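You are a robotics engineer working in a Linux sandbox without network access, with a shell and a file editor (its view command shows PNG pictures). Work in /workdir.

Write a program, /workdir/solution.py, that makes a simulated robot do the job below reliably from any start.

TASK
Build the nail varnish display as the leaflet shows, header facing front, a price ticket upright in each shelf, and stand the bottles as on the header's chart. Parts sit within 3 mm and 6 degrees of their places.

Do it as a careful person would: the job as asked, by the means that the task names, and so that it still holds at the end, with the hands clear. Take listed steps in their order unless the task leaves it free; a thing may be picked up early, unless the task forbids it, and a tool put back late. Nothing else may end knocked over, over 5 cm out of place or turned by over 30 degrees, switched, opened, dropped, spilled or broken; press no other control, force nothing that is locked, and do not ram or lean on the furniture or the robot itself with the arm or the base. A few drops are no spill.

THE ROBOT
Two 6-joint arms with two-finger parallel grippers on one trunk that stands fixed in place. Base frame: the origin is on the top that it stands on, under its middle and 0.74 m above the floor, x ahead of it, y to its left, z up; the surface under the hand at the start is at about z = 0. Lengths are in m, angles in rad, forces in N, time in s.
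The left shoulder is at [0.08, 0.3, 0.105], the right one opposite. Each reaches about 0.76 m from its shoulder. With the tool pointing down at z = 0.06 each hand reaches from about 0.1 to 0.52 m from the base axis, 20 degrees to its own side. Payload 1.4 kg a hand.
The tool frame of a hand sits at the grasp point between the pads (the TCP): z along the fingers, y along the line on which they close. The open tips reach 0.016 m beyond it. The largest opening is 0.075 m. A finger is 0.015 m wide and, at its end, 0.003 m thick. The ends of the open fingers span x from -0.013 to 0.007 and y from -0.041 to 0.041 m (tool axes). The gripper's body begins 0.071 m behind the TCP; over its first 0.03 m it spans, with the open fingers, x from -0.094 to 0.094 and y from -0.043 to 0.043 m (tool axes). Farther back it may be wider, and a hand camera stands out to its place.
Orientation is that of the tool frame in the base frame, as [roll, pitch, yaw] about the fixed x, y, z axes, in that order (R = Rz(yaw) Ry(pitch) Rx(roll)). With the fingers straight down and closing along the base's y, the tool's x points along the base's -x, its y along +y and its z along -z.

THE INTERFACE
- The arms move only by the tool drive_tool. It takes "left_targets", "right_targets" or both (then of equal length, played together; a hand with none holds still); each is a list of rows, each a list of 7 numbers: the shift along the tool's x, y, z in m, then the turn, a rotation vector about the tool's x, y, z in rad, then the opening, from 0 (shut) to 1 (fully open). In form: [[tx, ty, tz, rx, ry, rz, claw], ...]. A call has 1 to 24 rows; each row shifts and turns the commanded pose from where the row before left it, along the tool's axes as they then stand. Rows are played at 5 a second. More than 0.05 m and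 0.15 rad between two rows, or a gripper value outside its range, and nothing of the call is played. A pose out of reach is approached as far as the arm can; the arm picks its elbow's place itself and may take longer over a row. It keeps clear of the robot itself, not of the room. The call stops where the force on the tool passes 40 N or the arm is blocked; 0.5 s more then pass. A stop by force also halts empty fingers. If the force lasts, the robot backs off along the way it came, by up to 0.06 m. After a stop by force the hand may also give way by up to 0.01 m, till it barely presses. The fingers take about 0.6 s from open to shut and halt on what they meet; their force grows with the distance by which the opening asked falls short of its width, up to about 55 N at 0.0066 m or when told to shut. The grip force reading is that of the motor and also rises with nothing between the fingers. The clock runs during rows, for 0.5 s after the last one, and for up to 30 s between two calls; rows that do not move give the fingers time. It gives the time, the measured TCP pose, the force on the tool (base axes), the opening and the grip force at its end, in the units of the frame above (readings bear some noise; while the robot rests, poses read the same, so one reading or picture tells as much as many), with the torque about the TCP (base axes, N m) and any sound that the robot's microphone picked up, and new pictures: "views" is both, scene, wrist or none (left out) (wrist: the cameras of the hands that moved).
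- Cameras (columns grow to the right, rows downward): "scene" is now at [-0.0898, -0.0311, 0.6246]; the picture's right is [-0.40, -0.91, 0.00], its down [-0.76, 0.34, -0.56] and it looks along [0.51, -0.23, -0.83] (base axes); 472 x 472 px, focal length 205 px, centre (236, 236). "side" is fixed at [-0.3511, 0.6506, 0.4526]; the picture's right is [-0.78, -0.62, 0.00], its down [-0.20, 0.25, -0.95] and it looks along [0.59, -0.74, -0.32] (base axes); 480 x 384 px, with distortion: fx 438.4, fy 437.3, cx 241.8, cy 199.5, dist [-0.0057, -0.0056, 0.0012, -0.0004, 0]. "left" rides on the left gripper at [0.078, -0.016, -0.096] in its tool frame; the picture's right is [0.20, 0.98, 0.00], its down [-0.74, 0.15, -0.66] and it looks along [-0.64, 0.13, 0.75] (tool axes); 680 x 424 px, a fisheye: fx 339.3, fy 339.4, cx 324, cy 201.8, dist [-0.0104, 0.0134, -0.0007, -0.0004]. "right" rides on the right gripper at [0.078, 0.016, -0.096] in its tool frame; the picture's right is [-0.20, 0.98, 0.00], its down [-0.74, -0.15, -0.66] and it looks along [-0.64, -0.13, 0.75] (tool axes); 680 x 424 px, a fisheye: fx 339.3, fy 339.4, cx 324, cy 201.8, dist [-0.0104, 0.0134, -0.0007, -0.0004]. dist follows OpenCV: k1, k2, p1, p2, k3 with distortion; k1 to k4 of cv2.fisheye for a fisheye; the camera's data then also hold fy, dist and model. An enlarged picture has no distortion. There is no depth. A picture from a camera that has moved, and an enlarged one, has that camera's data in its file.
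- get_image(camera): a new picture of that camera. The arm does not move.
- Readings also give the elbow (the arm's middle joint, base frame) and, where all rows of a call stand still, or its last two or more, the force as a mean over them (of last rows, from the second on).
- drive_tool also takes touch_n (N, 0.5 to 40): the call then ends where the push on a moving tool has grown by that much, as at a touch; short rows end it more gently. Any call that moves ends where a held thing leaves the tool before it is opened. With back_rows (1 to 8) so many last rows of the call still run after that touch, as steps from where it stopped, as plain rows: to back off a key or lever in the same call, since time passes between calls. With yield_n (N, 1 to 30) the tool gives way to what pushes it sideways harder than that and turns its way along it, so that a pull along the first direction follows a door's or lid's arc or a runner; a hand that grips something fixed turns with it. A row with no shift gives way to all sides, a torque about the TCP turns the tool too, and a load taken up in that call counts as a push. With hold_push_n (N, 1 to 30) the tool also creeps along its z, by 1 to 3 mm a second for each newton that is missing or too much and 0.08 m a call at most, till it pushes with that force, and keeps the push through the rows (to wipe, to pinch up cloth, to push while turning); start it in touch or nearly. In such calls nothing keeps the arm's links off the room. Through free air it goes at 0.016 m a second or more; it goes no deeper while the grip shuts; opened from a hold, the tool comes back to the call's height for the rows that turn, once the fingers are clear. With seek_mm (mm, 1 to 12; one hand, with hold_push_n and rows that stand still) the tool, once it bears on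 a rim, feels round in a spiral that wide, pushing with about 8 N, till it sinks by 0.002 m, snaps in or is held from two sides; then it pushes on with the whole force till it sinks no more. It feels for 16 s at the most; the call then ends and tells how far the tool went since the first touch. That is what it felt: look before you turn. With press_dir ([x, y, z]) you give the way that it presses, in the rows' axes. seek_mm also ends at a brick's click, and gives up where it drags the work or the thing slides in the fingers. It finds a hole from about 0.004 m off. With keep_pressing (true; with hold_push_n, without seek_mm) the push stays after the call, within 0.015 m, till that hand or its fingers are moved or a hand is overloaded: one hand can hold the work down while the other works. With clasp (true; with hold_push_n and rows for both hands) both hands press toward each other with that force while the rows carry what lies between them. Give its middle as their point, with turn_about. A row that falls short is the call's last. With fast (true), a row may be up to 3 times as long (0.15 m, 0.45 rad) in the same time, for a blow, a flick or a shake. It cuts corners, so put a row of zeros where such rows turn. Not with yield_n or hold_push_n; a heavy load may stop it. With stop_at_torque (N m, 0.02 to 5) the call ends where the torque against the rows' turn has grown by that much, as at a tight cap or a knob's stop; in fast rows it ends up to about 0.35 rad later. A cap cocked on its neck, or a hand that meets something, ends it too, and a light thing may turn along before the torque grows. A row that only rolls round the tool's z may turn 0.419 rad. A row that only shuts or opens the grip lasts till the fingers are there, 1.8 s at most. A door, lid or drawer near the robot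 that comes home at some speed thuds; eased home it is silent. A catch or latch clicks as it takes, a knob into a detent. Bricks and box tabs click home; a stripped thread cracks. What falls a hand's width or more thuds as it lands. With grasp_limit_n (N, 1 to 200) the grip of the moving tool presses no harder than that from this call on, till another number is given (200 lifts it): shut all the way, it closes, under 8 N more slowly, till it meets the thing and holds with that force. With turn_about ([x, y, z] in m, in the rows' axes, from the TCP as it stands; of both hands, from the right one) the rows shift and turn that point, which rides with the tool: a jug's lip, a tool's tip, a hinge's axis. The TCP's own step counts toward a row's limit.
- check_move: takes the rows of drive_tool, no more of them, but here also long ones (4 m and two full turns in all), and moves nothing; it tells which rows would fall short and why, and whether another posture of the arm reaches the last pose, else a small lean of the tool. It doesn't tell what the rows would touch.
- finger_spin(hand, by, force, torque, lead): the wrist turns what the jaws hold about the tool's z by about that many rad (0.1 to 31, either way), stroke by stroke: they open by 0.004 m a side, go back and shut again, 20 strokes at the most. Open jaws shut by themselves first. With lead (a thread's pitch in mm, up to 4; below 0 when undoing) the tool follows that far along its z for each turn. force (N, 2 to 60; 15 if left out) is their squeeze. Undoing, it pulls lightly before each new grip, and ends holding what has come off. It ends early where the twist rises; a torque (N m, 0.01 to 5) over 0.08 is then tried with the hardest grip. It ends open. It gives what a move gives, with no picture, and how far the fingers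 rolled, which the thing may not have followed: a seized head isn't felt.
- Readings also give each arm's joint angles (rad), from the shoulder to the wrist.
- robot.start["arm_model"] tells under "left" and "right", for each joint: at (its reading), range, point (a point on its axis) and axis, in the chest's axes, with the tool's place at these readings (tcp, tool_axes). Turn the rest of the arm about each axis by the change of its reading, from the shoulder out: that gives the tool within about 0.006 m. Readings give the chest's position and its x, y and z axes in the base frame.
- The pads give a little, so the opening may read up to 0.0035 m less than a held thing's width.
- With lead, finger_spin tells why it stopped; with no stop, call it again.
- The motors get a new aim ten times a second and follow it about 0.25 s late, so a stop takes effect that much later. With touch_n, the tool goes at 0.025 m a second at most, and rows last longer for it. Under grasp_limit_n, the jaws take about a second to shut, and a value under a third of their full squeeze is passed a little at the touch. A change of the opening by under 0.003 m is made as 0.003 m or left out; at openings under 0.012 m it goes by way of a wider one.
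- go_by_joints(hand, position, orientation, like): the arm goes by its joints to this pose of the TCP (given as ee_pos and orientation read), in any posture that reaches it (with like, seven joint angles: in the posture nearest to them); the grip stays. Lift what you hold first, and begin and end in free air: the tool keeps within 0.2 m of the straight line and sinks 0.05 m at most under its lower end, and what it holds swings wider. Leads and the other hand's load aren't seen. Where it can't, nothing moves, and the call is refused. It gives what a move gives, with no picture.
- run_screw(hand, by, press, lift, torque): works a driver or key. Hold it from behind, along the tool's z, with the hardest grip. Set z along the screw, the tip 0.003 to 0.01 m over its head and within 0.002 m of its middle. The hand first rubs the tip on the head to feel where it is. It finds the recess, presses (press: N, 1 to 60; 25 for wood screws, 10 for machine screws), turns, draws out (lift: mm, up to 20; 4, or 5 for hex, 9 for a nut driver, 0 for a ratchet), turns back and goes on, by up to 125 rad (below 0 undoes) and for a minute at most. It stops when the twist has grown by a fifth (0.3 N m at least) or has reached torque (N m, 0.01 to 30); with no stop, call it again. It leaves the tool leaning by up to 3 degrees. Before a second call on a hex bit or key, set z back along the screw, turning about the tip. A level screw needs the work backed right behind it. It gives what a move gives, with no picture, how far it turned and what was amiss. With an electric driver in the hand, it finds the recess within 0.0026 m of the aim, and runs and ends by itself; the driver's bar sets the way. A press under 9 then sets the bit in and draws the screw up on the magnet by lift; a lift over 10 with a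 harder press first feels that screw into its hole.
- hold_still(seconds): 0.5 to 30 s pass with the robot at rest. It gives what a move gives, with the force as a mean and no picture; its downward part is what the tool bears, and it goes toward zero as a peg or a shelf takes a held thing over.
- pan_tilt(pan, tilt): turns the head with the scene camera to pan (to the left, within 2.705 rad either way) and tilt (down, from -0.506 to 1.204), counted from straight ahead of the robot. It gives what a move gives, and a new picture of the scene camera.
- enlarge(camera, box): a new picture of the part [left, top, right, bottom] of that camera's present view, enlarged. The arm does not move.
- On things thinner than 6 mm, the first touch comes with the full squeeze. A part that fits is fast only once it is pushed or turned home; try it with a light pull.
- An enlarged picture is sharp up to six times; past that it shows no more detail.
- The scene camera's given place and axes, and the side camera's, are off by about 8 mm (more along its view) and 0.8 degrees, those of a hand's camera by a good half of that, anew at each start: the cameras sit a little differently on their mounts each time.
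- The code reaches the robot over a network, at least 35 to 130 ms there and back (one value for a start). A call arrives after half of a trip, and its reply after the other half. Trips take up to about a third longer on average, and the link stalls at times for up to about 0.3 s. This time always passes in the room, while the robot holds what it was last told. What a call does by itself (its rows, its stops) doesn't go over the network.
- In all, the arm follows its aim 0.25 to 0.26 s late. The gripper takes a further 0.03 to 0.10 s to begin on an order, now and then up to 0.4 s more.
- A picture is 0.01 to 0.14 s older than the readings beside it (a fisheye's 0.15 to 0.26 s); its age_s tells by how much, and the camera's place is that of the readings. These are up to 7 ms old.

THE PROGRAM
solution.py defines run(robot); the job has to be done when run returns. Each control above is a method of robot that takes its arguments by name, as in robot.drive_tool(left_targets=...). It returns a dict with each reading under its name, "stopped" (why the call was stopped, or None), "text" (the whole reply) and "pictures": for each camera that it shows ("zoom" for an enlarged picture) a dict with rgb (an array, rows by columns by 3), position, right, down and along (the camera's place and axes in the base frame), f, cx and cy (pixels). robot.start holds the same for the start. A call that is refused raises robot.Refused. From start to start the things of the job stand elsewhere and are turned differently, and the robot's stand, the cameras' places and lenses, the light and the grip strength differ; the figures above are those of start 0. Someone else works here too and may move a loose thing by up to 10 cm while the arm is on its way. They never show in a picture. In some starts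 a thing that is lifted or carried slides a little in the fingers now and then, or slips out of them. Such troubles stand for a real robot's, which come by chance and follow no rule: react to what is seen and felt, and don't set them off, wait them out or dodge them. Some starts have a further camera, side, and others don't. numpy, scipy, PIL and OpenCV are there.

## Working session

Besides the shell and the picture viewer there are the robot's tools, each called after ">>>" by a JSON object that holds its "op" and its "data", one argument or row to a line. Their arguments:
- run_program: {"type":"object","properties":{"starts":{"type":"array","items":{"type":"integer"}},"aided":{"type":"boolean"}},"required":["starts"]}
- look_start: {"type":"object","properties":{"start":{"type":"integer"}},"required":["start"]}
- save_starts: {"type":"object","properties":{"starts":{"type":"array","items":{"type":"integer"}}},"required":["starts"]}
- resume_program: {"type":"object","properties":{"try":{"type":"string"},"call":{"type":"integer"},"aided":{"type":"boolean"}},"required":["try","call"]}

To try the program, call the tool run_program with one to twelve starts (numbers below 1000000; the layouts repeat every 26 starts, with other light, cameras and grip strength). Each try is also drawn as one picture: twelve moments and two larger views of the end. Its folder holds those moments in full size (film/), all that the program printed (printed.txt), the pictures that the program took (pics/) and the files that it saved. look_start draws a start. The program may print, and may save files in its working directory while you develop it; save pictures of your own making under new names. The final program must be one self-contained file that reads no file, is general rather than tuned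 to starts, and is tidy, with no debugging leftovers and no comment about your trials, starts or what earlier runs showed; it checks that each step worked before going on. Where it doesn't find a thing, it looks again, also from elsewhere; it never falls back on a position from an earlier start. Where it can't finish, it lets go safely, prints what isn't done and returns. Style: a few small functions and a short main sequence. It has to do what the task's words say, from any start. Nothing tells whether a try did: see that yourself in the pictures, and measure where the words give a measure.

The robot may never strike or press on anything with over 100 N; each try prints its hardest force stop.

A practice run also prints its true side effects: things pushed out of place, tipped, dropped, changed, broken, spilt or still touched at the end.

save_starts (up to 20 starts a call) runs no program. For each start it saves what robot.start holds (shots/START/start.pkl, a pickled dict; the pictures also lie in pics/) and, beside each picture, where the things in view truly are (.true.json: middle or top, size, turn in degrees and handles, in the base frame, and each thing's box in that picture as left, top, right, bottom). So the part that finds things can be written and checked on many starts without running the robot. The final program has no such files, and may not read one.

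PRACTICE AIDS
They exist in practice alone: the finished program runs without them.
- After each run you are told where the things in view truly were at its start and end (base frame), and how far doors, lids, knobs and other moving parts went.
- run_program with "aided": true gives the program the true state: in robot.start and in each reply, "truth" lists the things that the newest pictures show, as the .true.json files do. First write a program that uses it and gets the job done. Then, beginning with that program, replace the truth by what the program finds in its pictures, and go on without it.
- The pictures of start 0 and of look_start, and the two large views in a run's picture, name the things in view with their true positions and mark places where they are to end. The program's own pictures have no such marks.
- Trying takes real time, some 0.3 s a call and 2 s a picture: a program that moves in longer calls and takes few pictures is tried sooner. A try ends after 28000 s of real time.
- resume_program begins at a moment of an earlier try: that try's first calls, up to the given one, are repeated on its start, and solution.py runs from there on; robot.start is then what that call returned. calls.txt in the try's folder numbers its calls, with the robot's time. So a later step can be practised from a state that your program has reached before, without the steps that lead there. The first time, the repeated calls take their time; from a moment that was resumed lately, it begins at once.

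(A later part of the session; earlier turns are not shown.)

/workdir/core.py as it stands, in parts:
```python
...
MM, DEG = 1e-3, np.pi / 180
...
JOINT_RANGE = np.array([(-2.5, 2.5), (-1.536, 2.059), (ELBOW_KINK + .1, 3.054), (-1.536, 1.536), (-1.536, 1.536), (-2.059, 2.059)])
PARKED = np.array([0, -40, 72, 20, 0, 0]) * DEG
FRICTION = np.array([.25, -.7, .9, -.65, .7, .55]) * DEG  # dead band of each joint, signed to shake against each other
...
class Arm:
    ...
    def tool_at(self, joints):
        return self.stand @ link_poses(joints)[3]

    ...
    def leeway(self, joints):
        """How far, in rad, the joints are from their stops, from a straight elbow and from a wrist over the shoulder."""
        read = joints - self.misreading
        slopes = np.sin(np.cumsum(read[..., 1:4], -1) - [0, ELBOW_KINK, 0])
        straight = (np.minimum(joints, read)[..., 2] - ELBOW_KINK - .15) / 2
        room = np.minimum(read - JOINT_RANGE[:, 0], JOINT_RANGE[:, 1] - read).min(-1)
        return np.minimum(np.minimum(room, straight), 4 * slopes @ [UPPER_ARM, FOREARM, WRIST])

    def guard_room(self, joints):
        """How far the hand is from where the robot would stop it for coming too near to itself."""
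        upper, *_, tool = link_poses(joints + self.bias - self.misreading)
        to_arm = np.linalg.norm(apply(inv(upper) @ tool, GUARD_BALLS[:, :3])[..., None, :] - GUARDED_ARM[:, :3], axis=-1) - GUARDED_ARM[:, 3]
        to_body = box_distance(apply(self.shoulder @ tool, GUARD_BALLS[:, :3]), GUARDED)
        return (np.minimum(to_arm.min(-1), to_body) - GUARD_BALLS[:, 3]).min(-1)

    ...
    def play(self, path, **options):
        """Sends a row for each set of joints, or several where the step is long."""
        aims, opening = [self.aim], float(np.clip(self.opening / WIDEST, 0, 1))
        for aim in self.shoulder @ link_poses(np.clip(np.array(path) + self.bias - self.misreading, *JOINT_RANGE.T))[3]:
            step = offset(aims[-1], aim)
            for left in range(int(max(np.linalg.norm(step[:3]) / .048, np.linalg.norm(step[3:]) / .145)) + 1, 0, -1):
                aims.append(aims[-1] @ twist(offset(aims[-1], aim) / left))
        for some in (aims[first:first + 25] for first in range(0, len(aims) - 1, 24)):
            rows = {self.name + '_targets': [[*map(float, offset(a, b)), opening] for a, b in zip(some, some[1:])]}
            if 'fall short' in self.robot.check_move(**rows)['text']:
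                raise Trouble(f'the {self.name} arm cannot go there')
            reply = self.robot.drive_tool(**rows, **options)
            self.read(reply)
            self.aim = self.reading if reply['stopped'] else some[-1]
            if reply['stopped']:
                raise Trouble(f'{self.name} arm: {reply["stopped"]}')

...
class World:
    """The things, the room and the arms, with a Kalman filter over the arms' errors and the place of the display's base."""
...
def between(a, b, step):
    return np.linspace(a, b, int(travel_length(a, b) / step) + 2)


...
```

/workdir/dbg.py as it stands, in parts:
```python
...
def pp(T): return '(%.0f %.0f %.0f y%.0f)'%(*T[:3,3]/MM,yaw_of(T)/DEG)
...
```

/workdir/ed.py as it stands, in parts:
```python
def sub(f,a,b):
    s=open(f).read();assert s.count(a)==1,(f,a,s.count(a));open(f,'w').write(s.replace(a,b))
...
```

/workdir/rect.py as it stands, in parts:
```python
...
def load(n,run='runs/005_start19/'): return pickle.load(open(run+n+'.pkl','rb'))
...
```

```bash
cd /workdir; cat src/6_planner.py
```

```text
# ---------------------------------------------------------------- paths

LEVERS = np.array([.4, .4, .3, .2, .15, .1])  # about how far each joint moves the hand, in m per rad


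def clearance(world, arm, joints, gap, boxes, laden=False):
    """The least free space round the arm for each set of joints."""
    centres, radii = arm.balls(joints, gap, laden)
    inner, outer = centres[..., :INNER_BALLS - 5, :], centres[..., INNER_BALLS:, :]
    apart = (outer ** 2).sum(-1)[..., None] + (inner ** 2).sum(-1)[..., None, :] - 2 * outer @ np.swapaxes(inner, -1, -2)
    own = ((np.sqrt(np.maximum(apart, 0)) - radii[:INNER_BALLS - 5]).min(-1) - radii[INNER_BALLS:]).min(-1) - 5 * MM
    centres, radii = centres[..., STAND_BALLS:, :], radii[STAND_BALLS:]
    free = np.minimum(world.room.clearance(arm, centres), centres[..., 2])
    low = centres[..., 2] - radii < (boxes[:, 2] + (abs(boxes[:, 12:]) * boxes[:, 3:6]).sum(1)).max(initial=0) + 50 * MM
    free[low] = np.minimum(free[low], box_distance(centres[low], boxes))
    return np.minimum((free - radii).min(-1), 4 * np.minimum(2 * own, arm.guard_room(joints)))


def travel_length(a, b):
    return np.linalg.norm((b - a) * LEVERS, axis=-1)


def between(a, b, step):
    return np.linspace(a, b, int(travel_length(a, b) / step) + 2)


def step_out(arm, joints, aim, room):
    """Of some steps from these joints, one that gains free space and, after that, leads toward the aim."""
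    tool, size = arm.tool_at(joints), RANDOM.uniform(.02, .12)
    steps = np.vstack([arm.solve(np.array([raised(tool, size), backed(tool, size)])),
                       joints + size * unit(RANDOM.normal([0, -.5, 0, 0, 0, 0], 1, (14, 6))) / LEVERS])
    gains = np.minimum(room(steps), .06) - .15 * travel_length(steps, aim) - (arm.leeway(steps) < DEG)
    return steps[np.argmax(gains + RANDOM.normal(0, 4 * MM, len(steps)))]


def route(world, arm, goal):
    """Corners of a way through joint space that keeps its distance from everything, as far as its ends allow."""
    def room(joints):
        return clearance(world, arm, joints, max(arm.gap, arm.opening), boxes, True)

    def joined(a, b):
        path = between(a, b, .5 * margin)
        needed = np.minimum(margin, (spare + travel_length(path[:, None], ends) * margin / .12).min(1))
        return ((arm.leeway(path) > min(0, arm.leeway(ends).min() - DEG)).all()
                and all((room(path[k::4]) > needed[k::4]).all() for k in (1, 3, 0, 2) if k < len(path)))

    def shortened(chain):
        cut = next(k for k in range(len(chain) - 1, 0, -1) if k == 1 or joined(chain[0], chain[k]))
        return chain[:1] + (shortened(chain[cut:]) if cut < len(chain) - 1 else chain[-1:])

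    boxes, ends = world.boxes(arm.load), np.array([arm.aimed, goal])
    spare = room(ends) - 2 * MM
    for margin in np.array([25, 18, 12, 8, 5]) * MM * (1 if arm.calibrated else 2.5):
        trees = [[[end]] for end in ends]  # chains of corners, grown from both ends
        for turn in range(100):
            own, other = trees[turn % 2], trees[1 - turn % 2]
            chain = own[int(len(own) * np.sqrt(RANDOM.random()))]
            if turn:
                chain = chain + [step_out(arm, chain[-1], other[-1][-1], room)]
                if not joined(*chain[-2:]):
                    continue
                own.append(chain)
            for link in sorted(other, key=lambda link: travel_length(link[-1], chain[-1]))[:2] + other[-1:]:
                if joined(chain[-1], link[-1]):
                    return shortened((chain + link[::-1])[::-1 if turn % 2 else 1])
    raise Trouble(f'no free way for the {arm.name} arm')


def travel(world, arm, goal):
    """Takes the arm to these joints: briskly in the open, slowly and without friction where it is tight."""
    for other in world.arms:
        if other is not arm and goal is not PARKED and abs(other.aimed - PARKED).max() > 12 * DEG:
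            travel(world, other, PARKED)
    corners = route(world, arm, goal)
    path = np.vstack([between(a, b, 4 * MM)[:-1] for a, b in zip(corners, corners[1:])] + [goal])
    room = clearance(world, arm, path, max(arm.gap, arm.opening), world.boxes(arm.load), True)
    room = ndimage.minimum_filter1d(room, 9)
    tools = arm.tool_at(path)
    steps = abs(np.array([offset(a, b) for a, b in zip(tools, tools[1:])]))
    pace = np.clip(room[1:] / (50 * MM), .12, 1) * (.5 if arm.load and arm.load.kind == 'base' else 1)
    rows = np.maximum(np.linalg.norm(steps[:, :3], axis=1) / .04, np.linalg.norm(steps[:, 3:], axis=1) / .125) / pace
    rows = np.r_[0, np.cumsum(np.maximum(rows, abs(np.diff(path, axis=0)).max(1) / .15))]
    picks = np.interp(np.linspace(0, rows[-1], int(rows[-1]) + 2)[1:], rows, np.arange(len(path)))
    arm.glide(np.array([np.interp(picks, np.arange(len(path)), joint) for joint in path.T]).T,
              1. * (room[picks.astype(int)] < 18 * MM))


def viewpoints(world, arm, points, reach, subject=None):
    """Joints from which the hand's camera looks at the points from about that far, and how good each view is."""
    count, boxes = 4000, world.boxes(arm.load)
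    tools = pointing(np.zeros(3), *(RANDOM.uniform(*limits, count) * DEG for limits in ((-180, 180), (-20, 70), (-45, 45))))
    sight = RANDOM.normal([-.42, 0, .9], [.06, .12, 0], (count, 3)) * reach * RANDOM.uniform(.85, 1.25, (count, 1))
    tools[:, :3, 3] = points.mean(0) - (tools[:, :3, :3] @ (LENS + sight)[..., None])[..., 0]
    joints, eyes = arm.solve(tools), (tools @ np.r_[LENS, 1])[:, :3]
    steep = unit(eyes - points.mean(0))[:, 2]
    chosen = np.flatnonzero((arm.leeway(joints) > 8 * DEG) & (steep > .42) & (tools[:, 2, 3] > .1))[:400]
    chosen = chosen[clearance(world, arm, joints[chosen], arm.gap, boxes, True) > (30 if arm.calibrated else 65) * MM][:80]
    boxes, (centres, radii), scores = world.boxes(arm.load, subject), arm.balls(joints[chosen], arm.gap), .3 * steep[chosen]
    for k, eye in enumerate(eyes[chosen]):
        scores[k] -= (behind_boxes(eye, points, boxes, 0) | behind_balls(eye, points, np.c_[centres[k], radii], 5 * MM)).mean()
        scores[k] += min(.5, breadth(eye, subject.kind, subject.pose)) if subject else 0
    return joints[chosen], scores - .3 * abs(travel_length(joints[chosen], arm.joints) - .15)


# ---------------------------------------------------------------- grasps

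CLEARING = 10  # the cost of putting a thing aside; a comfortable move costs about 1
EASY_SITE = 25
HARDEST_STEPS = [('header', 0), ('ticket', 0), ('side', 0), ('side', 1), ('bottle', 0), ('bottle', 2), ('ticket', 2), ('shelf', 2),
                 ('shelf', 0), ('bottle', 6), ('bottle', 8)]


def pinches(pads, headings, tilts, width, slack, cost=0):
    """Rows of pad point, heading, tilt, the part's width there, the fingers' opening and a cost."""
    return [(*np.multiply(pad, MM), heading * DEG, tilt * DEG, width * MM, (width + 2 * slack) * MM, cost)
            for pad in pads for heading in headings for tilt in tilts]


class Grasps:
    """The ways to hold a kind of part, and the turns that it may take at either end of a move.

    The part meets its seat's rim at the height rim and is clear of it at hover; it comes down from shy in front of it.
    The hand comes and goes over the length back.
    """

    def __init__(self, kind, rows, rim, hover, back, shy=0, leans=(0,), yaws=(0,)):
        rows, shape = np.array(rows), SHAPES[kind]
        tools = backed(pointing(rows[:, :3], rows[:, 3], rows[:, 4]), 8 * MM)
        hand = np.vstack([hand_balls(1), hand_balls(-1)])
        fits = ((box_distance(apply(tools, hand[:, :3]), shape.boxes) > hand[:, 3] + 2 * MM).all(1)
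                & (box_distance(apply(backed(tools, back * MM), FINGER_BALLS[:, :3]), shape.boxes) > FINGER_BALLS[:, 3] + 4 * MM).all(1))
        middle = np.average(shape.boxes[:, :2], 0, shape.boxes[:, 3:6].prod(1))
        costs = rows[:, 7] + np.linalg.norm(rows[:, :2] - middle, axis=1) / .08 + .3 * rows[:, 4] ** 2
        self.tools, self.widths, self.openings, self.costs = tools[fits], rows[fits, 5], rows[fits, 6], costs[fits]
        leans, yaws = grid(leans, yaws).T[..., None] * DEG
        self.turns, self.turn_costs = frame(turn=Z * yaws) @ frame(turn=X * leans), (leans / (6 * DEG)) ** 2
        self.rim, self.hover, self.back, self.shy = np.array([rim, hover, back, shy]) * MM


GRASPS = {
    'base': Grasps('base', pinches(grid((-70, 70), (-20, 0, 20), [20]), (90, -90), (0, 15, 30), 14.4, 10), 8, 37, 35),
    'side': Grasps('side', pinches([(0, -5, 36), (0, 22, 56), (0, 45, 64)], (90, -90), range(-20, 70, 10), 5, 10), 18, 30, 45),
    'shelf': Grasps('shelf', pinches(grid((-40, -20, 0, 20, 40), [0], [12]), (0, 180), (-10, 0, 10), 43, 7)
                    + pinches(grid((-40, -20, 0, 20, 40), [0], [15]), (0, 180), (-25, 20, 30, 40), 43, 7, .1)
                    + pinches([(0, 6, 19)], (90, -90), (15, 25, 35, 42), 58, 7, 2), 11, 23, 28, 8),
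    'header': Grasps('header', pinches(grid((-68, -45, -22, 0, 22, 45, 68), [0], (55, 75, 95, 115)), (0, 180),
                                       range(-30, 110, 15), 3, 10), 20, 40, 48, 0, (-3, 0, 3)),
    'ticket': Grasps('ticket', pinches(grid((-10, 0, 10), [0], [26]), (0, 180), range(-30, 60, 15), 2, 7)
                     + pinches([(0, 0, 26)], (90, -90), (0, 15, 30, 42), 50, 6, 3), 10, 22, 28, 0,
                     (-9, -4, 0, 4, 9), (0, 180)),
    'bottle': Grasps('bottle', pinches([(0, 0, 52)], [0], (0, 15, 25, 35, 42, 48), 14.4, 8), 10, 22, 32, yaws=range(0, 360, 15))}


def stations(arm, kind, tools):
    """Joints at a grasp, before it, and lifted from it."""
    grasps = GRASPS[kind]
    return arm.solve(np.stack([tools, backed(tools, grasps.back), raised(tools, grasps.hover)]))


def options(world, arm, kind, pose, fixed, movable=NO_BOXES, wanted=True):
    """For each grasp of a part at this pose, its lowest cost and the turn of the part for that."""
    grasps = GRASPS[kind]
    joints = stations(arm, kind, (pose @ grasps.turns)[:, None] @ grasps.tools)
    leeway = arm.leeway(joints).min(0)
    able = (leeway > 2 * DEG) & wanted
    costs, gaps = np.full(able.shape, np.inf), np.broadcast_to(grasps.openings, able.shape)[able]
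    if able.any():
        room = clearance(world, arm, joints[:, able], gaps, fixed).min(0)
        spare = clearance(world, arm, joints[:, able], gaps, movable).min(0) if len(movable) else room
        tight = np.where(spare > np.minimum(room, 3 * MM) - 1e-6, 3 * MM / np.maximum(np.minimum(room, spare), MM), CLEARING)
        costs[able] = np.where(room > 1.5 * MM, tight + 3 * DEG / leeway[able], np.inf)
    costs += grasps.turn_costs + grasps.costs / 2
    return costs.min(0), grasps.turns[costs.argmin(0)]


def covered(kind, pose, things, margin):
    """Those of the things that a part at this pose would come too close to."""
    balls = SHAPES[kind].balls
    return [thing for thing in things if (box_distance(apply(pose, balls[:, :3]), thing.boxes) < balls[:, 3] + margin).any()]


class Move:
    """One arm's way to take a thing from a start to a target with one grasp; the cost is infinite where there is none."""

    def __init__(self, world, arm, thing, start, target):
        self.arm, self.thing, self.start, self.target, self.seat = arm, thing, start, target, None
        movable = world.movable(thing)
        boxes = world.boxes(thing, *movable), boxes_of_all(movable)
        placing, ends = options(world, arm, thing.kind, target, *boxes)
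        picking, starts = options(world, arm, thing.kind, start, *boxes, placing < np.inf)
        variety = RANDOM.uniform(0, .4 * min(world.setbacks, 5), len(picking))
        best, grasps = np.argmin(picking + placing + variety), GRASPS[thing.kind]
        self.cost = picking[best] + placing[best] + variety[best] + .5 * (abs(arm.aimed - PARKED).max() < 12 * DEG)
        self.grasp, self.opening, self.width = grasps.tools[best], grasps.openings[best], grasps.widths[best]
        self.first_turn, self.last_turn = starts[best], ends[best]

    def blockers(self, world):
        """The things to put aside first."""
        kind, movable = self.thing.kind, world.movable(self.thing)
        ends = np.array([self.start @ self.first_turn, self.target @ self.last_turn]) @ self.grasp
        centres, radii = self.arm.balls(stations(self.arm, kind, ends), self.opening)
        return (covered(kind, self.target, movable, 10 * MM)
                + [thing for thing in movable if (box_distance(centres, thing.boxes) < radii + 1.5 * MM).any()])


def best_move(world, things, target, start=None):
    moves = [Move(world, arm, thing, thing.pose if start is None else start, target) for arm in world.ready_arms for thing in things]
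    return min(moves, key=lambda move: move.cost)


def free_spots(world, kind, boxes, margin, count):
    """Random poses on the table that keep this far from the boxes and from the room."""
    poses = frame(RANDOM.uniform((.12, -.45, 0), (.5, .45, 0), (count, 3)), Z * RANDOM.uniform(-np.pi, np.pi, (count, 1)))
    balls = SHAPES[kind].balls[::len(SHAPES[kind].balls) // 60 + 1]
    centres = apply(poses, balls[:, :3])
    room = np.min([box_distance(centres, boxes)] + [world.room.clearance(arm, centres) for arm in world.arms], 0)
    return poses[(room - balls[:, 3]).min(1) > margin]


def relay(world, thing, target):
    """The best move to a free spot of the table from which the thing can go on to the target."""
    boxes, found = np.vstack([world.boxes(thing), placed(SHAPES['base'].boxes, world.site)]), []
    for spot in np.vstack([free_spots(world, thing.kind, boxes, margin * MM, 500)[:100] for margin in (35, 18)]):
        if distance(spot, thing.pose) > .06 or abs(offset(spot, thing.pose)[5]) > .5 and thing.kind != 'bottle':
            move = best_move(world, [thing], spot)
            if move.cost < np.inf:
                found.append((move.cost + min(best_move(world, [thing], target, spot).cost, 3 * CLEARING), move))
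        if sum(cost < CLEARING for cost, _ in found) > 5:
            break
    if not found:
        raise Trouble(f'no way to move the {thing.kind}')
    return min(found, key=lambda pair: pair[0])[1]


def next_move(world, things, target, seat=None):
    """The move of one of the things to the target, or else a move that prepares it."""
    move = best_move(world, things, target)
    move.seat, kind = seat, things[0].kind
    if move.cost == np.inf and things[0] not in world.movable():
        raise Trouble(f'the {kind} cannot be brought to its place')
    if move.cost == np.inf:
        move = relay(world, things[RANDOM.integers(len(things))], target)
    for _ in range(3):
        blockers = move.blockers(world)
        if blockers:
            move = relay(world, blockers[0], world.site @ SEATS[blockers[0].kind][1])
    return move


def site_cost(world, site, picking, limit):
    """How awkward the job would be with the base at this site; the counting ends at the limit."""
    total = 0
    for kind, number in HARDEST_STEPS:
        before = STEPS[:STEPS.index((kind, number))]
        gone = [thing for other in {'base', kind, *dict(before)} for thing in world.of(other)]
        built = [placed(SHAPES[other].boxes, site @ SEATS[other][n]) for other, n in before]
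        fixed = np.vstack([world.boxes(*gone, *world.movable()), placed(SHAPES['base'].boxes, site), *built])
        placing = np.hstack([options(world, arm, kind, site @ SEATS[kind][number], fixed)[0] for arm in world.ready_arms])
        relayed = placing.min() + 2 if kind in ('shelf', 'bottle') else np.inf
        total += np.minimum((picking[kind] + placing).min(1), min(relayed + picking[kind].min(), 5 * CLEARING)).mean()
        if total > limit:
            break
    return total


def choose_site(world):
    """Where to build: where the base stands, unless the arms can work much better elsewhere."""
    base, movable = world.base, world.movable()
    picking = {kind: np.array([np.hstack([options(world, arm, kind, thing.pose, world.boxes(thing, *movable))[0]
                                          for arm in world.ready_arms]) for thing in world.loose(kind)]) for kind in SEATS}
    best, lowest = base.pose, site_cost(world, base.pose, picking, np.inf)
    for site in free_spots(world, 'base', world.boxes(base, *movable), 25 * MM, 3000)[:400] if lowest > EASY_SITE else []:
        cost = CLEARING / 2 + 1.5 * len(covered('base', site, movable, 10 * MM))
        cost += site_cost(world, site, picking, lowest - cost)
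        if cost < lowest and cost + min(best_move(world, [base], site).cost, np.inf) % CLEARING < lowest:
            best, lowest = site, cost
    return best
```

```bash
cd /workdir; cat src/7_skills.py src/8_job.py; cat dev.py
```

```text
# ---------------------------------------------------------------- handling

HOSTS = {'shelf': 'side', 'header': 'side', 'ticket': 'shelf', 'bottle': 'shelf'}
WIGGLE = np.array([np.sqrt(np.sin(t)) * np.array([5 * MM * np.cos(4 * t), 5 * MM * np.sin(4 * t), 0, 0, 0, DEG * np.sin(3 * t)])
                   for t in np.linspace(0, 3.14, 20)])


def pick(world, move):
    """Looks at the thing from just before the grasp, takes it and lifts it clear of its holder."""
    arm, thing, grasps = move.arm, move.thing, GRASPS[move.thing.kind]
    arm.grip(move.opening)
    travel(world, arm, arm.solve(backed(move.start @ move.first_turn @ move.grasp, grasps.back)))
    neighbours = [other for other in world.movable(thing) if distance(other.pose, thing.pose) < .1]
    if world.look(arm, [thing] + neighbours)[1][thing].quality < GOOD_FIT or distance(thing.pose, move.start) > 15 * MM:
        thing.sure = False
        raise Trouble(f'the {thing.kind} is not where it was')
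    goal = thing.pose @ move.first_turn @ move.grasp
    arm.settle(backed(goal, .85 * grasps.back), 2.5 * MM)
    free_bias = arm.bias
    arm.settle(goal, 3.5 * MM)
    if distance(arm.tool, goal) < 5 * MM:
        arm.grip(0, 8 if thing.kind == 'ticket' and move.width > 10 * MM else 200)
    if not arm.holds(move.width) or arm.gap > move.width + 3 * MM:
        arm.bias = free_bias
        release(arm, move)
        raise Trouble(f'the fingers missed the {thing.kind}')
    world.holders, thing.racked, thing.seat = np.vstack([world.holders, thing.holder]), False, None
    arm.load, arm.hold = thing, inv(move.grasp)
    arm.glide(arm.line(4 * MM, raised(goal, grasps.hover)))
    if thing is world.base:
        arm.settle(raised(goal, grasps.hover), 4 * MM)
    sight(world, move)


def sight(world, move):
    """Looks at the load and at the parts that form its seat; gives where the load has to go."""
    arm, thing = move.arm, move.thing
    hosts = [host for host in world.of(HOSTS.get(thing.kind)) if host.seat is not None and move.seat is not None
             and (host.kind == 'side' or abs(SEATS['shelf'][host.seat][1, 3] - SEATS[thing.kind][move.seat][1, 3]) < 20 * MM)]
    fits = world.look(arm, hosts)[1]
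    if fits[thing].quality < GOOD_FIT and not arm.holds(move.width):
        lose(world, arm)
    if move.seat is None:
        return move.target
    seat = world.seat(thing.kind, move.seat)
    if thing is not world.base and fits[world.base].quality < LOST_FIT and fits[world.base].seen > .2:
        world.base.sure = False
        raise Trouble('the display is not where it was')
    shifts = [offset(seat, host.pose @ inv(SEATS[host.kind][host.seat]) @ SEATS[thing.kind][move.seat])
              for host in hosts if fits[host].quality > GOOD_FIT and fits[host].seen > .15]
    return seat @ twist(np.mean(shifts or [np.zeros(6)], 0) * [1, 1, 1, 0, 0, 1])


def lose(world, arm):
    thing, arm.load = arm.load, None
    world.remove(thing)
    raise Trouble(f'the {thing.kind} has left the fingers')


def slanted(level, way):
    """A ticket goes in with the corner on one side ahead, is pushed toward that end of its slot, and is then levelled."""
    corner = frame(X * way * 22.6 * MM)
    shift, pitch = np.interp(level / MM, (0, 3, 7), (0, 3.5, -1.5)) * MM, np.interp(level / MM, (0, 3), (0, 8)) * DEG
    return frame(X * way * shift + Z * level) @ corner @ frame(turn=Y * way * pitch) @ inv(corner)


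def lower(arm, target, reach, rim, way):
    """Feels the load down into its seat. Where it is held up it is wiggled, or else lifted a little and aimed anew."""
    def tool(level, wiggle=0):
        return target @ twist(aside + wiggle) @ slanted(level, way) @ reach

    def miss(level):
        return offset(target @ slanted(level, way), arm.tool @ inv(reach))

    goals, top, aside, misses = [*np.arange(rim - 7 * MM, 2 * MM, -8 * MM), -MM], rim + 4 * MM, np.zeros(6), 0
    while goals and misses < 5:
        goal = goals[0]
        arm.glide(arm.line(2.5 * MM, *map(tool, [top, *np.arange(top, goal, -2 * MM), goal, goal])))
        level = goal + miss(goal)[2]
        landing = miss(level)
        if level > goal + 3.2 * MM and not (way and level > rim - 3 * MM):
            arm.glide(arm.solve(tool(level, WIGGLE)) - 6 * MM * arm.give())
        if miss(goal)[2] < 3.2 * MM:
            top = goals.pop(0)
        else:
            top, misses = level + 6 * MM, misses + 1
            aside[:2] = np.clip(aside[:2] - landing[:2] / 2 + RANDOM.normal(0, .25 * MM * misses, 2), -3 * MM, 3 * MM)
    return miss(0)[2]


def astray(thing, target):
    """How far, at the most, the foot of a thing is from where it would be at the target."""
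    balls = SHAPES[thing.kind].balls
    foot = balls[balls[:, 2] < balls[:, 2].min() + MM, :3]
    return np.linalg.norm(apply(thing.pose, foot) - apply(target, foot), axis=1).max()


def place(world, move):
    """Brings the load to its target and lets go once it is seen to be in."""
    arm, thing, grasps = move.arm, move.thing, GRASPS[move.thing.kind]

    def tool(level, way):
        return target @ frame(-Y * grasps.shy) @ slanted(level, way) @ move.last_turn @ inv(arm.hold)

    def ease(way):
        joints = arm.solve(np.array([tool(3 * MM, way), tool(grasps.hover, way)]))
        return min(arm.leeway(joints).min() / 5, clearance(world, arm, joints, arm.gap, world.boxes(thing)).min())

    target, fitted = move.target, move.seat is not None or len(SHAPES[thing.kind].holder)
    way = max((-1, 1), key=ease) if thing.kind == 'ticket' else 0
    travel(world, arm, arm.solve(tool(grasps.hover, way)))
    for _ in range(4):
        target = sight(world, move)
        if arm.leeway(arm.solve(tool(grasps.hover, way))) < -2 * DEG:
            raise Trouble(f'the {thing.kind} has slid too far in the fingers')
        arm.settle(tool(grasps.hover, way), (1.5 if fitted else 3) * MM)
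        target = sight(world, move)
        if lower(arm, target, move.last_turn @ inv(arm.hold), grasps.rim, way) < (4 if fitted else 8) * MM:
            target = sight(world, move)
            if astray(thing, target @ move.last_turn) < 5 * MM or not fitted:
                break
        arm.glide(arm.line(3 * MM, raised(arm.tool, 8 * MM), tool(grasps.hover, way)))
    else:
        raise Trouble(f'the {thing.kind} does not go in')
    joints = arm.joints
    if thing is world.base:
        arm.bias = np.zeros(6)
        world.shift_display(thing.pose)
    arm.glide([joints] * 2, thing is world.base)
    release(arm, move)
    thing.seat, thing.vagueness = move.seat, np.inf
    world.look(arm, [thing])


def release(arm, move):
    arm.load = None
    arm.grip(move.opening)
    arm.glide(arm.line(5 * MM, backed(arm.tool, GRASPS[move.thing.kind].back)))


def carry(world, move):
    """Makes a move. A thing that will not go to its target is put back where it came from."""
    for attempt in range(5):
        try:
            if move.arm.load is None:
                pick(world, move)
            return place(world, move)
        except Trouble:
            if move.arm.load is None:
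                raise
            sight(world, move)
            if attempt == 1:
                move.target, move.last_turn, move.seat = move.start, move.first_turn, None
    raise Trouble(f'the {move.thing.kind} cannot be put down')


# ---------------------------------------------------------------- the job

def fold(arm):
    """Lifts an arm from where it starts and folds it away."""
    start = arm.aimed
    lifted = start + np.array([0, -15, 10, 5, 0, 0]) * DEG
    corners = [start, lifted, np.r_[start[0], PARKED[1:]], PARKED]
    arm.glide(np.vstack([between(a, b, 22 * MM)[1:] for a, b in zip(corners, corners[1:])]), 0)


def calibrate(world, arm):
    """Has an arm look at the base from many sides. An arm that gets too few good views is not used."""
    visited, target, good = [PARKED], apply(world.base.pose, grid((-.06, .06), (-.06, .06), [.03])), 0
    for reach in (.33, .33, .3, .25, .25, .3, .22, .22, .36, .4, .44, .48, .5):
        joints, scores = viewpoints(world, arm, target, reach)
        if len(joints) and good < 8:
            visited.append(joints[np.argmax(scores + .5 * np.linalg.norm(joints[:, None] - visited, axis=-1).min(1))])
            try:
                travel(world, arm, visited[-1])
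            except Trouble:
                continue
            good += world.look(arm)[1][world.base].quality > GOOD_FIT
            arm.calibrated = good > 3


def inspect(world, points, subject=None):
    """Looks at the points with the hand that gets the best view of them, if any does."""
    views = [(score - .6 * reach, arm, joints) for arm in world.arms if arm.calibrated for reach in (.22, .3, .42)
             for joints, score in zip(*viewpoints(world, arm, points, reach, subject))]
    if views:
        _, arm, joints = max(views, key=lambda view: view[0])
        travel(world, arm, joints)
        return world.look(arm)[0]


def search(world, unsearched):
    """Looks at the likeliest of the places that the scene camera left open; gives those that remain."""
    fellows = boxes_of_all(thing for thing in world.things if thing.kind in world.missing() and thing.seat is None)
    promise = 1 / (.03 + box_distance(unsearched, fellows if len(fellows) else world.boxes()))
    near = np.linalg.norm(unsearched[:, None] - unsearched, axis=-1) < .07
    patch = near[np.argmax(np.sqrt(near.sum(1)) * promise)]
    view = inspect(world, unsearched[patch] + Z * .01)
    seen = patch & view.sees(unsearched + Z * .01, world.boxes()) if view else patch
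    return unsearched[~(seen if seen.sum() > 3 else patch)]


def confirm(world, thing):
    """Looks at a doubtful find, or at the header's chart. What three looks do not confirm is forgotten."""
    if thing.sure and thing.kind == 'header':
        inspect(world, apply(thing.pose, CHART - Y * 2 * MM))
    else:
        inspect(world, apply(thing.pose, SHAPES[thing.kind].balls[:, :3]), thing)
    thing.inspections = 0 if thing.sure else thing.inspections + 1
    if thing.inspections > 2:
        world.remove(thing)


def take_stock(world):
    """Looks round until every part is known, and has been seen from two sides."""
    unsearched = []
    for _ in range(40):
        doubtful = [thing for thing in world.things if not thing.sure and thing is not world.base
                    or thing.kind in ('bottle', 'header') and not thing.colours]
        if doubtful:
            confirm(world, doubtful[0])
        elif world.missing():
            unsearched = search(world, unsearched if len(unsearched) else world.room.hiding_places(world.boxes()))
        else:
            world.align_scene()
            return world.map_room()
    raise Trouble('not found: ' + ', '.join(world.missing()))


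def park(world):
    for arm in world.arms:
        if abs(arm.aimed - PARKED).max() > 3 * DEG:
            travel(world, arm, PARKED)


def refresh(world):
    """Looks the table over anew if anything has gone from where it was."""
    if world.missing() or not all(thing.sure for thing in world.things):
        park(world)
        world.survey()
        world.base.sure = True
        take_stock(world)


def persist(world, step, *details):
    """Repeats a step until it tells that there is nothing left to do, and bears a few setbacks."""
    world.setbacks = 0
    for _ in range(16):
        try:
            refresh(world)
            if step(world, *details):
                return
        except Trouble:
            world.setbacks += 1
            if world.setbacks > 6 or any(arm.load for arm in world.arms):
                raise
    raise Trouble('no headway')


def set_up_base(world):
    if distance(world.base.pose, world.site) < 20 * MM and abs(offset(world.base.pose, world.site)[5]) < 8 * DEG:
        return True
    carry(world, next_move(world, [world.base], world.site))


def fill_seat(world, kind, number):
    if world.seated(kind, number):
        return True
    world.site = world.base.pose
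    things = [world.bottle_seats()[number]] if kind == 'bottle' else world.loose(kind)
    carry(world, next_move(world, things, world.seat(kind, number), number))


def get_ready(world):
    for arm in world.arms:
        fold(arm)
    world.survey()
    for arm in world.arms[::-1]:
        calibrate(world, arm)
        world.map_room()
    take_stock(world)
    world.site = choose_site(world)


def run(robot):
    world = World(robot)
    try:
        get_ready(world)
        persist(world, set_up_base)
        for kind, number in STEPS:
            persist(world, fill_seat, kind, number)
        park(world)
    except Trouble as trouble:
        print('Not done:', trouble)
"""dev hooks: log.txt, overlays in looks/, checkpoints"""
from dbg import *
import re
SEEN=set();T0=time.time();S=dict(calls=0,t=0,n=0,truth=None)
def log(*a): print('%4.0f %4.0f c%d'%(time.time()-T0,S['t'],S['calls']),*a,file=open('log.txt','a'))
class Rob:
    def __init__(s,r): s.r=r;s.start=r.start;s.Refused=r.Refused
    def __getattr__(s,n):
        def f(**k):
            S['calls']+=1;d=getattr(s.r,n)(**k);S['t']=d.get('time_s',S['t'])
            if d.get('truth'): S['truth']=d['truth']
            if d.get('stopped'): log('STOPPED',d['stopped'])
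            for l in d['text'].splitlines():
                key=re.sub(r'[-0-9.]+','',l)[:25]
                if 'sound' in l.lower() or 'heard' in l.lower() or 'short' in l.lower() or key not in SEEN and S['n']>2 and not l.startswith(('left','right','time','chest','head')): log('TEXT',l[:200])
                SEEN.add(key)
            S['last']=d
            if S['t']>S.setdefault('t0',S['t'])+2400: raise RuntimeError('dev time cap')
            return d
        return f
def overlay(w,view,fits,name):
    im=bgr(view)
    for t,f in fits.items():
        if f.seen>0:
            draw(view,t.kind,f.pose,im,w.boxes(t),(0,255,0) if f.quality>GOOD_FIT else (0,0,255))
    os.makedirs('looks',exist_ok=True);cv2.imwrite('looks/'+name+'.jpg',im)
_look=World.look
def look(w,arm,*a,**k):
    before=list(w.things);pre=dict(things=[(t.kind,t.pose,t.seat) for t in w.things],hold=arm.hold,tool=arm.tool)
    view,fits=_look(w,arm,*a,**k);S['n']+=1;name='%03d'%S['n']
    overlay(w,view,fits,name)
    pickle.dump(dict(rgb=cv2.imencode('.png',S['last']['pictures']['zoom']['rgb'])[1],pose=view.pose,focal=view.focal,centre=view.centre,balls=view.balls,pre=pre,fits=[(t.kind,f.pose,f.quality,t.seat,t is arm.load) for t,f in fits.items()],boxes=[w.boxes(t) for t in fits],truth=S['truth'],tool=arm.tool),open('looks/'+name+'.pkl','wb'))
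    log('look',name,arm.name,' '.join('%s%s:%.2f/%.2f'%(t.kind[:2],'*' if t is arm.load else '' if t.seat is None else t.seat,f.quality,f.seen) for t,f in fits.items() if f.seen>.05 and (len(fits)<6 or f.quality<GOOD_FIT and f.seen>.3 or t.kind=='base')),'LOST '+' '.join(t.kind for t in before if t not in w.things) if len(w.things)<len(before) else '')
    return view,fits
World.look=look
_survey=World.survey
def survey(w):
    _survey(w);v=w.room.view;im=bgr(v)
    for t in w.things: draw(v,t.kind,t.pose,im,w.boxes(t))
    S['n']+=1;os.makedirs('looks',exist_ok=True);cv2.imwrite('looks/%03ds.jpg'%S['n'],im);log('survey missing',w.missing())
World.survey=survey
def compare(w,truth):
    out=[]
    for t in truth:
        k=kind_of(t['name']);P=true_pose(t);c=w.of(k)
        if c:
            b=min(c,key=lambda x:distance(x.pose,P));d=(b.pose[:3,3]-P[:3,3])/MM;out.append('%s(%.0f,%.0f)'%(k[:2],d[0],d[1]))
    log('err',' '.join(out))
core.print=lambda *a: log('PRINT',*a)
def hook(name,after=None,before=None,owner=core):
    f=getattr(owner,name)
    def g(*a,**k):
        t=time.time()
        if before: before(*a,**k)
        try: r=f(*a,**k)
        except Trouble as e:
            if not getattr(e,'said',0): e.said=1;log('TROUBLE in',name,e)
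            raise
        if time.time()-t>15 and name in('route','next_move','choose_site'): log(name,'took %.0f'%(time.time()-t))
        if after: after(r,*a,**k)
        return r
    setattr(owner,name,g)
    if owner is core: globals()[name]=g
for n in ('route','pick','sight','refresh','carry'): hook(n)
def say_move(m,w,*a): log('MOVE',m.thing.kind,m.seat,m.arm.name,'%.1f'%m.cost,pp(m.start),'->',pp(m.target),'pad(%.0f %.0f %.0f) w%.0f tilt %.0f'%(*(m.grasp@[0,0,.008,1])[:3]/MM,m.width/MM,np.arccos(-m.grasp[2,2])/DEG*np.sign(m.grasp[2,0]*-1)))
hook('next_move',say_move)
hook('lower',lambda r,arm,t,reach,*d: log('  lower %.1f'%(r/MM),'calls',S['calls']-S['c0'],fmt(offset(t,arm.tool@inv(reach)))),lambda *a: S.update(c0=S['calls']))
hook('place',lambda r,w,m: log('  placed',fmt(offset((w.seat(m.thing.kind,m.seat) if m.seat is not None else m.target)@m.last_turn,m.thing.pose))),lambda w,m: log('  gap %.1f hold'%(m.arm.gap/MM),fmt(offset(np.eye(4),m.grasp@m.arm.hold))))
hook('choose_site',lambda r,w: log('SITE',pp(r)))
hook('take_stock',lambda r,w: (compare(w,S['truth0']),log('scene error',fmt(offset(np.eye(4),w.scene_error)))))
hook('settle',lambda r,a,goal,*x: log('  settle',S['calls']-S['c1'],fmt(offset(goal,a.tool)),'bias',np.round(a.bias/DEG,1)) if distance(goal,a.tool)>3.5*MM else 0,lambda *a: S.update(c1=S['calls']),Arm)
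def checkpoint(w): save_world(w,'w%d.pkl'%S['calls']);log('CHECKPOINT')
hook('persist',None,lambda w,step,*d: checkpoint(w) if step is not core.fill_seat or not w.seated(*d) else 0)
def begin(robot):
    r=Rob(robot);S['truth0']=robot.start.get('truth',[])
    if 'arm_model' in robot.start and robot.start['time_s']<.1: return World(r),True
    name=open('/workdir/resume.txt').read().strip();S['calls']=int(name.split('/w')[-1][:-4]);return load_world('/workdir/'+name,r),False
def dev_run(robot):
    import traceback
    w,fresh=begin(robot);S['w']=w
    if not fresh: core.get_ready=lambda w: setattr(w,'site',w.site if w.site is not None else w.base.pose)
    try: exec(compile(SRC,'run','exec'),vars(core),dict(world=w,robot=w.robot))
    except Exception: log('CRASH',traceback.format_exc()[-1500:])
    checkpoint(w)
import inspect as _i,textwrap
SRC=textwrap.dedent(''.join(l for l in _i.getsourcelines(core.run)[0][1:] if 'World(' not in l))
```

```bash
cd /workdir; cat ed.py build.py sumr.py dbg.py; cat solution.py; cat t22.py; cat t23.py; cat bench.py | head -60
```

```text
def sub(f,a,b):
    s=open(f).read();assert s.count(a)==1,(f,a,s.count(a));open(f,'w').write(s.replace(a,b))
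def span(f,a,b,new):
    s=open(f).read();i=s.index(a);j=s.index(b,i+1) if b else len(s);open(f,'w').write(s[:i]+new+s[j:])
import glob
G,PA,V,A,W,P,K,J=sorted(glob.glob('/workdir/src/*.py'))
import glob,sys
src=''.join(open(f).read() for f in sorted(glob.glob('/workdir/src/*.py'))).rstrip()+'\n'
open('/workdir/core.py','w').write(src)
if len(sys.argv)>1: open('/workdir/solution.py','w').write(src)
"""short summary of runs: python3 sumr.py 024"""
import sys,glob,re,collections
for d in sorted(glob.glob('/workdir/runs/%s_*'%sys.argv[1]),key=lambda d:int(d.split('start')[-1])%26):
    try: L=open(d+'/log.txt').read().splitlines()
    except FileNotFoundError: print(d,'no log');continue
    s=int(d.split('start')[-1]);last=[l for l in L if re.match(r' *\d+ +\d+ c',l)][-1].split()
    low=collections.defaultdict(list);k=None;ev=[]
    for l in L:
        p=l.split()
        if len(p)<4: continue
        if p[3]=='MOVE':
            k=p[4][:2]
            if p[5]=='None': ev.append('%s aside-%s'%(p[2],p[4]))
        if p[3]=='lower': low[k].append(p[6]+('' if float(p[4])<4 else '!'))
        if p[3] in('TROUBLE','PRINT','CRASH','STOPPED') or 'LOST' in l or p[3]=='TEXT' and 'stopped' not in l: ev.append(p[2]+' '+(' '.join(p[3:])[:70] if 'LOST' not in l else l[l.index('LOST'):]).replace('TROUBLE in','T').replace('the ',''))
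    print('== %d (L%d) real %s sim %s'%(s,s%26,last[0],last[1]),' '.join('%s:%s'%(k,','.join(v)) for k,v in low.items()))
    n=int(sys.argv[2]) if len(sys.argv)>2 else 6
    for e in ev if len(ev)<=n else ev[:n-2]+['... %d more'%(len(ev)-n)]+ev[-2:]: print('    ',e)
import pickle,time,glob,sys,os
from core import *
import core
np.set_printoptions(precision=3,suppress=True,linewidth=200)
def draw(view,kind,pose,im,boxes=NO_BOXES,col=(0,255,0),scale=1):
    pose=facing(view,kind,pose)
    P,_,_=seen_edges(view,SHAPES[kind],pose,boxes)
    for u in view.pixels(apply(pose,P)): cv2.circle(im,tuple(((u+.5)*scale*16-8).astype(int).tolist()),10,col,-1,cv2.LINE_AA,4)
def bgr(view): return np.clip(view.image,0,255).astype(np.uint8)[...,::-1].copy()
def stack(ims,cols):
    h=max(i.shape[0] for i in ims);w=max(i.shape[1] for i in ims);W=np.zeros((h*((len(ims)+cols-1)//cols),w*cols,3),np.uint8)
    for k,i in enumerate(ims): W[k//cols*h:k//cols*h+i.shape[0],k%cols*w:k%cols*w+i.shape[1]]=i
    return W
def fmt(x): return ' '.join('%.1f'%v for v in np.r_[x[:3]/MM,x[3:]/DEG])
def pp(T): return '(%.0f %.0f %.0f y%.0f)'%(*T[:3,3]/MM,yaw_of(T)/DEG)
def kind_of(name): return [k for k,n in (('base','base'),('side','side'),('shelf','shelf'),('header','header'),('ticket','ticket'),('bottle','varnish')) if n in name][0]
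def true_pose(t): return frame([*t['centre'][:2],t['foot_top_z'][0]],Z*t['yaw']*DEG)
def save_world(w,name,calls=0):
    import copy
    r=w.robot;w.robot=None
    for a in w.arms: a.robot=None
    room=w.room;w.room=copy.copy(room);w.room.fields={};w.room.view=copy.copy(room.view);w.room.view.maps={};w.room.view.image=np.clip(room.view.image,0,255).astype(np.uint8)
    pickle.dump(w,open(name,'wb'));w.robot=r;w.room=room
    for a in w.arms: a.robot=r
def load_world(name,robot=None):
    w=pickle.load(open(name,'rb'));w.robot=robot;w.room.view.image=w.room.view.image.astype(np.float32)
    for k,a in enumerate(w.arms): a.robot=robot;a.errors=w.errors[24*k:24*k+24]
    w.map_room();return w
import sys
sys.path.insert(0,"/workdir")
from dev import *
def run(robot):
    core.choose_site=lambda w: w.base.pose
    w,_=begin(robot)
    try: core.get_ready(w)
    except Exception:
        import traceback;log('CRASH',traceback.format_exc()[-700:])
    save_world(w,'ready.pkl')
from off import *
g=GRASPS['header'];pad=(g.tools@[0,0,.008,1])[:,:3]/MM;tilt=np.degrees(np.arctan2(g.tools[:,0,2],-g.tools[:,2,2]))
def desc(c):
    ok=c<np.inf
    return '%3d[%4.0f..%4.0f]'%(ok.sum(),tilt[ok].min(),tilt[ok].max()) if ok.any() else '  -            '
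for s in range(26):
    w=offline(s);h=w.of('header')[0];site=w.base.pose;mv=w.movable()
    built=[placed(SHAPES[o].boxes,site@SEATS[o][n]) for o,n in STEPS[:5]]
    fixed=np.vstack([w.boxes(h,*w.of('side'),*mv),*built])
    pk=[options(w,a,'header',h.pose,fixed)[0] for a in w.arms];pl=[options(w,a,'header',site@SEATS['header'][0],fixed)[0] for a in w.arms]
    print('%2d'%s,'base %-20s hdr %-20s'%(pp(site),pp(h.pose)),'pick L',desc(pk[0]),'R',desc(pk[1]),'place L',desc(pl[0]),'R',desc(pl[1]),'%.1f %.1f'%tuple((a+b).min() for a,b in zip(pk,pl)),flush=True)
from off import *
for s in map(int,sys.argv[1:] or range(26)):
    w=offline(s);site=w.base.pose;mv=w.movable();out=[]
    picking={kind:np.array([[options(w,a,kind,t.pose,w.boxes(t,*mv))[0] for a in w.arms] for t in w.loose(kind)]) for kind in SEATS}
    for kind,number in STEPS:
        before=STEPS[:STEPS.index((kind,number))]
        gone=[t for o in {'base',kind,*dict(before)} for t in w.of(o)]
        built=[placed(SHAPES[o].boxes,site@SEATS[o][n]) for o,n in before]
        fixed=np.vstack([w.boxes(*gone,*mv),placed(SHAPES['base'].boxes,site),*built])
        pl=np.array([options(w,a,kind,site@SEATS[kind][number],fixed)[0] for a in w.arms])
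        direct=(picking[kind]+pl).min((1,2))
        f=lambda x:'-' if x==np.inf else '%.0f'%x
        if pl.min()>2.5 or kind in('side','ticket','header') and direct.max()>5:
            out.append('%s%d pl %s/%s'%(kind[:2],number,f(pl[0].min()),f(pl[1].min()))+(' dir '+','.join(map(f,direct)) if kind in('side','ticket','header') and pl.min()<np.inf else ''))
    bad=['%s:%s'%(k[:2],f(p.min())) for k in picking for p in picking[k] if p.min()>2.5]
    print('%2d'%s,pp(site),'; '.join(out),'| PICK',*bad,flush=True)
"""survey detection against truth: bench.py [-v] [starts]"""
from dbg import *
from lay import truth
from types import SimpleNamespace as NS
def worlds():
    out={}
    for d in sorted(glob.glob('runs/024_*')+glob.glob('runs/02[6-9]_*')+glob.glob('runs/0[3-9]*')):
        f=glob.glob(d+'/ready.pkl') or sorted(glob.glob(d+'/w*.pkl'),key=lambda f:int(f.split('/w')[-1][:-4]))
        if f: out[int(d.split('start')[-1])]=f[0]
    return out
def true_things(s,w):
    T=[(kind_of(t['name']),true_pose(t)) for t in truth(s)];A=[];B=[]
    for k,p in T:
        c=[o for o in w.of(k) if distance(o.pose,p)<.03]
        if c: A.append(p[:2,3]);B.append(min(c,key=lambda o:distance(o.pose,p)).pose[:2,3])
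    M=cv2.estimateAffinePartial2D(np.array(A),np.array(B),method=cv2.LMEDS)[0]
    for k,p in T: p[:2,3]=M[:,:2]@p[:2,3]+M[:,2]
    return T
def err(k,pose,T):
    c=[p for kk,p in T if kk==k];p=min(c,key=lambda p:distance(p,pose));a=abs(offset(p,pose)[5])/DEG
    return distance(p,pose)/MM,0 if k=='bottle' else min(a,180-a) if k=='ticket' else a
def fresh(f):
    old=pickle.load(open(f,'rb'));v=old.room.view;v.image=v.image.astype(np.float32);v.pose=v.pose@inv(old.scene_error)
    w=World(NS(start=pickle.load(open('shots/0/start.pkl','rb'))));w.room=Room(v);return w,v
if __name__=='__main__':
  sel=[int(a) for a in sys.argv[1:] if a.isdigit()]
  for s,f in worlds().items():
    if sel and s not in sel: continue
    w,v=fresh(f);t0=time.time();_d=core.detect;L=[]
    def det(view,kind,*a): r=_d(view,kind,*a);L.append((kind,r));return r
    core.detect=det;w.discover(v);core.detect=_d;T=true_things(s,w)
    print(s,'%.0fs'%(time.time()-t0),'missing',w.missing(),'wrong',[(t.kind,pp(t.pose),'%.0f/%.0f'%err(t.kind,t.pose,T)) for t in w.things if t.kind!='bottle' and (err(t.kind,t.pose,T)[0]>7 or err(t.kind,t.pose,T)[1]>8)],flush=True)
    if '-v' in sys.argv:
        for k,r in L:
            if k in sys.argv: print('   ',k,' '.join('%.2f/%.2f[%.0f,%.0f]'%(f.quality,f.seen,*err(k,f.pose,T)) for f in r[:9]))
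```

```bash
cd /workdir; rm -rf runs/027_* runs/020_* runs/021_* runs/022_* runs/023_*; python3 - <<'E'
from ed import *
sub(A,"PARKED = np.array([0, -40, 72, 20, 0, 0]) * DEG","PARKED = np.array([0, -27, 70, 15, 0, 0]) * DEG")
sub(A,"""            self.aim = self.reading if reply['stopped'] else some[-1]
""","""            self.aim = self.reading if reply['stopped'] else some[-1]
""")
E
python3 build.py; cat off.py; python3 - <<'E'
from dbg import *
from types import SimpleNamespace as NS
for s in (0,1,7):
    w=World(NS(start=pickle.load(open('shots/%d/start.pkl'%s,'rb'))))
    for arm in w.arms:
        start = arm.aimed
        lifted = start + np.array([0, -15, 10, 5, 0, 0]) * DEG
        corners = [start, lifted, np.r_[start[0], PARKED[1:]], PARKED]
        p=np.vstack([between(a, b, 22 * MM)[1:] for a, b in zip(corners, corners[1:])])
        print(s,arm.name,np.round(start/DEG),arm.leeway(p).min()/DEG,arm.guard_room(p).min()/MM, pp(arm.tool_at(PARKED)))
E
df -h /workdir | tail -1
```

```text
"""offline world from a saved start and its truth"""
from dbg import *
from lay import truth
from t5 import Fake
from types import SimpleNamespace as NS
def offline(s):
    st=pickle.load(open('/workdir/shots/%d/start.pkl'%s,'rb'))
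    r=NS(start=st);w=World(r);pic=st['pictures']['scene'];T=truth(s);name='/workdir/surveys/%d.pkl'%s
    if os.path.exists(name):
        old=pickle.load(open(name,'rb'));view=old.room.view;view.image=view.image.astype(np.float32)
        P=[true_pose(t) for t in T];A=[];B=[]
        for t,p in zip(T,P):
            c=[o for o in old.of(kind_of(t['name'])) if distance(o.pose,p)<.022]
            if c: A.append(p[:2,3]);B.append(c[0].pose[:2,3])
        M=cv2.estimateAffinePartial2D(np.array(A),np.array(B),method=cv2.LMEDS)[0]
        for p in P: p[:2,3]=M[:,:2]@p[:2,3]+M[:,2]
        items=[(kind_of(t['name']),p) for t,p in zip(T,P)]
        items+=[('bottle',o.pose) for o in old.of('bottle') if min(distance(o.pose,p) for p in P)>.02]
    else:
        r.get_image=lambda camera:dict(pictures=dict(scene=pic));r.enlarge=lambda camera,box:dict(pictures=dict(zoom=pic))
        view=table_mosaic(r,w.robot_balls());items=[(kind_of(t['name']),true_pose(t)) for t in T]
    w.room=Room(view)
    for k,p in items:
        th=Thing(k,p,view.eye);th.sighted(view,th.levelled);th.sure=True;w.things.append(th)
    w.robot=f=Fake(w)
    for a in w.arms: a.robot=f;a.calibrated=True;a.aim=a.reading=a.tool_at(PARKED)
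    w.map_room();w.site=w.base.pose
    return w
def roomview(w,z=.02):
    v=w.room.view;im=bgr(v)
    for t in w.things: draw(v,t.kind,t.pose,im,w.boxes(t))
    g=grid(np.arange(0,.75,.005),np.arange(-.95,.65,.005),[z]);c=w.room.clearance(w.arms[1],g)
    for u in v.pixels(g[abs(c)<.002]*[1,1,0]).astype(int): cv2.circle(im,tuple(u.tolist()),2,(0,0,255),-1)
    return im
0 left [-1. 25. 76. 79. -1. -1.] 3.747821830396613 65.73327838855947 (310 300 650 y0)
0 right [-62.  22.  80.  78.  -0. -62.] 4.752232364819309 149.10768991575307 (310 -300 650 y0)
1 left [-0. 25. 76. 79. -1. -1.] 3.8158828120906767 65.77727608746112 (311 300 650 y0)
1 right [ 0. 26. 74. 82.  1.  1.] 1.3396010697052965 61.04279202265773 (311 -300 650 y0)
7 left [-1. 25. 76. 79. -1. -1.] 3.6334091929258663 65.35465355750758 (310 300 650 y0)
7 right [-59.   2. 104.  75.  -1. -58.] 7.817953702112465 74.28730867039714 (310 -300 650 y0)
/dev/vda        252G  3.8G   78G   5% /
```

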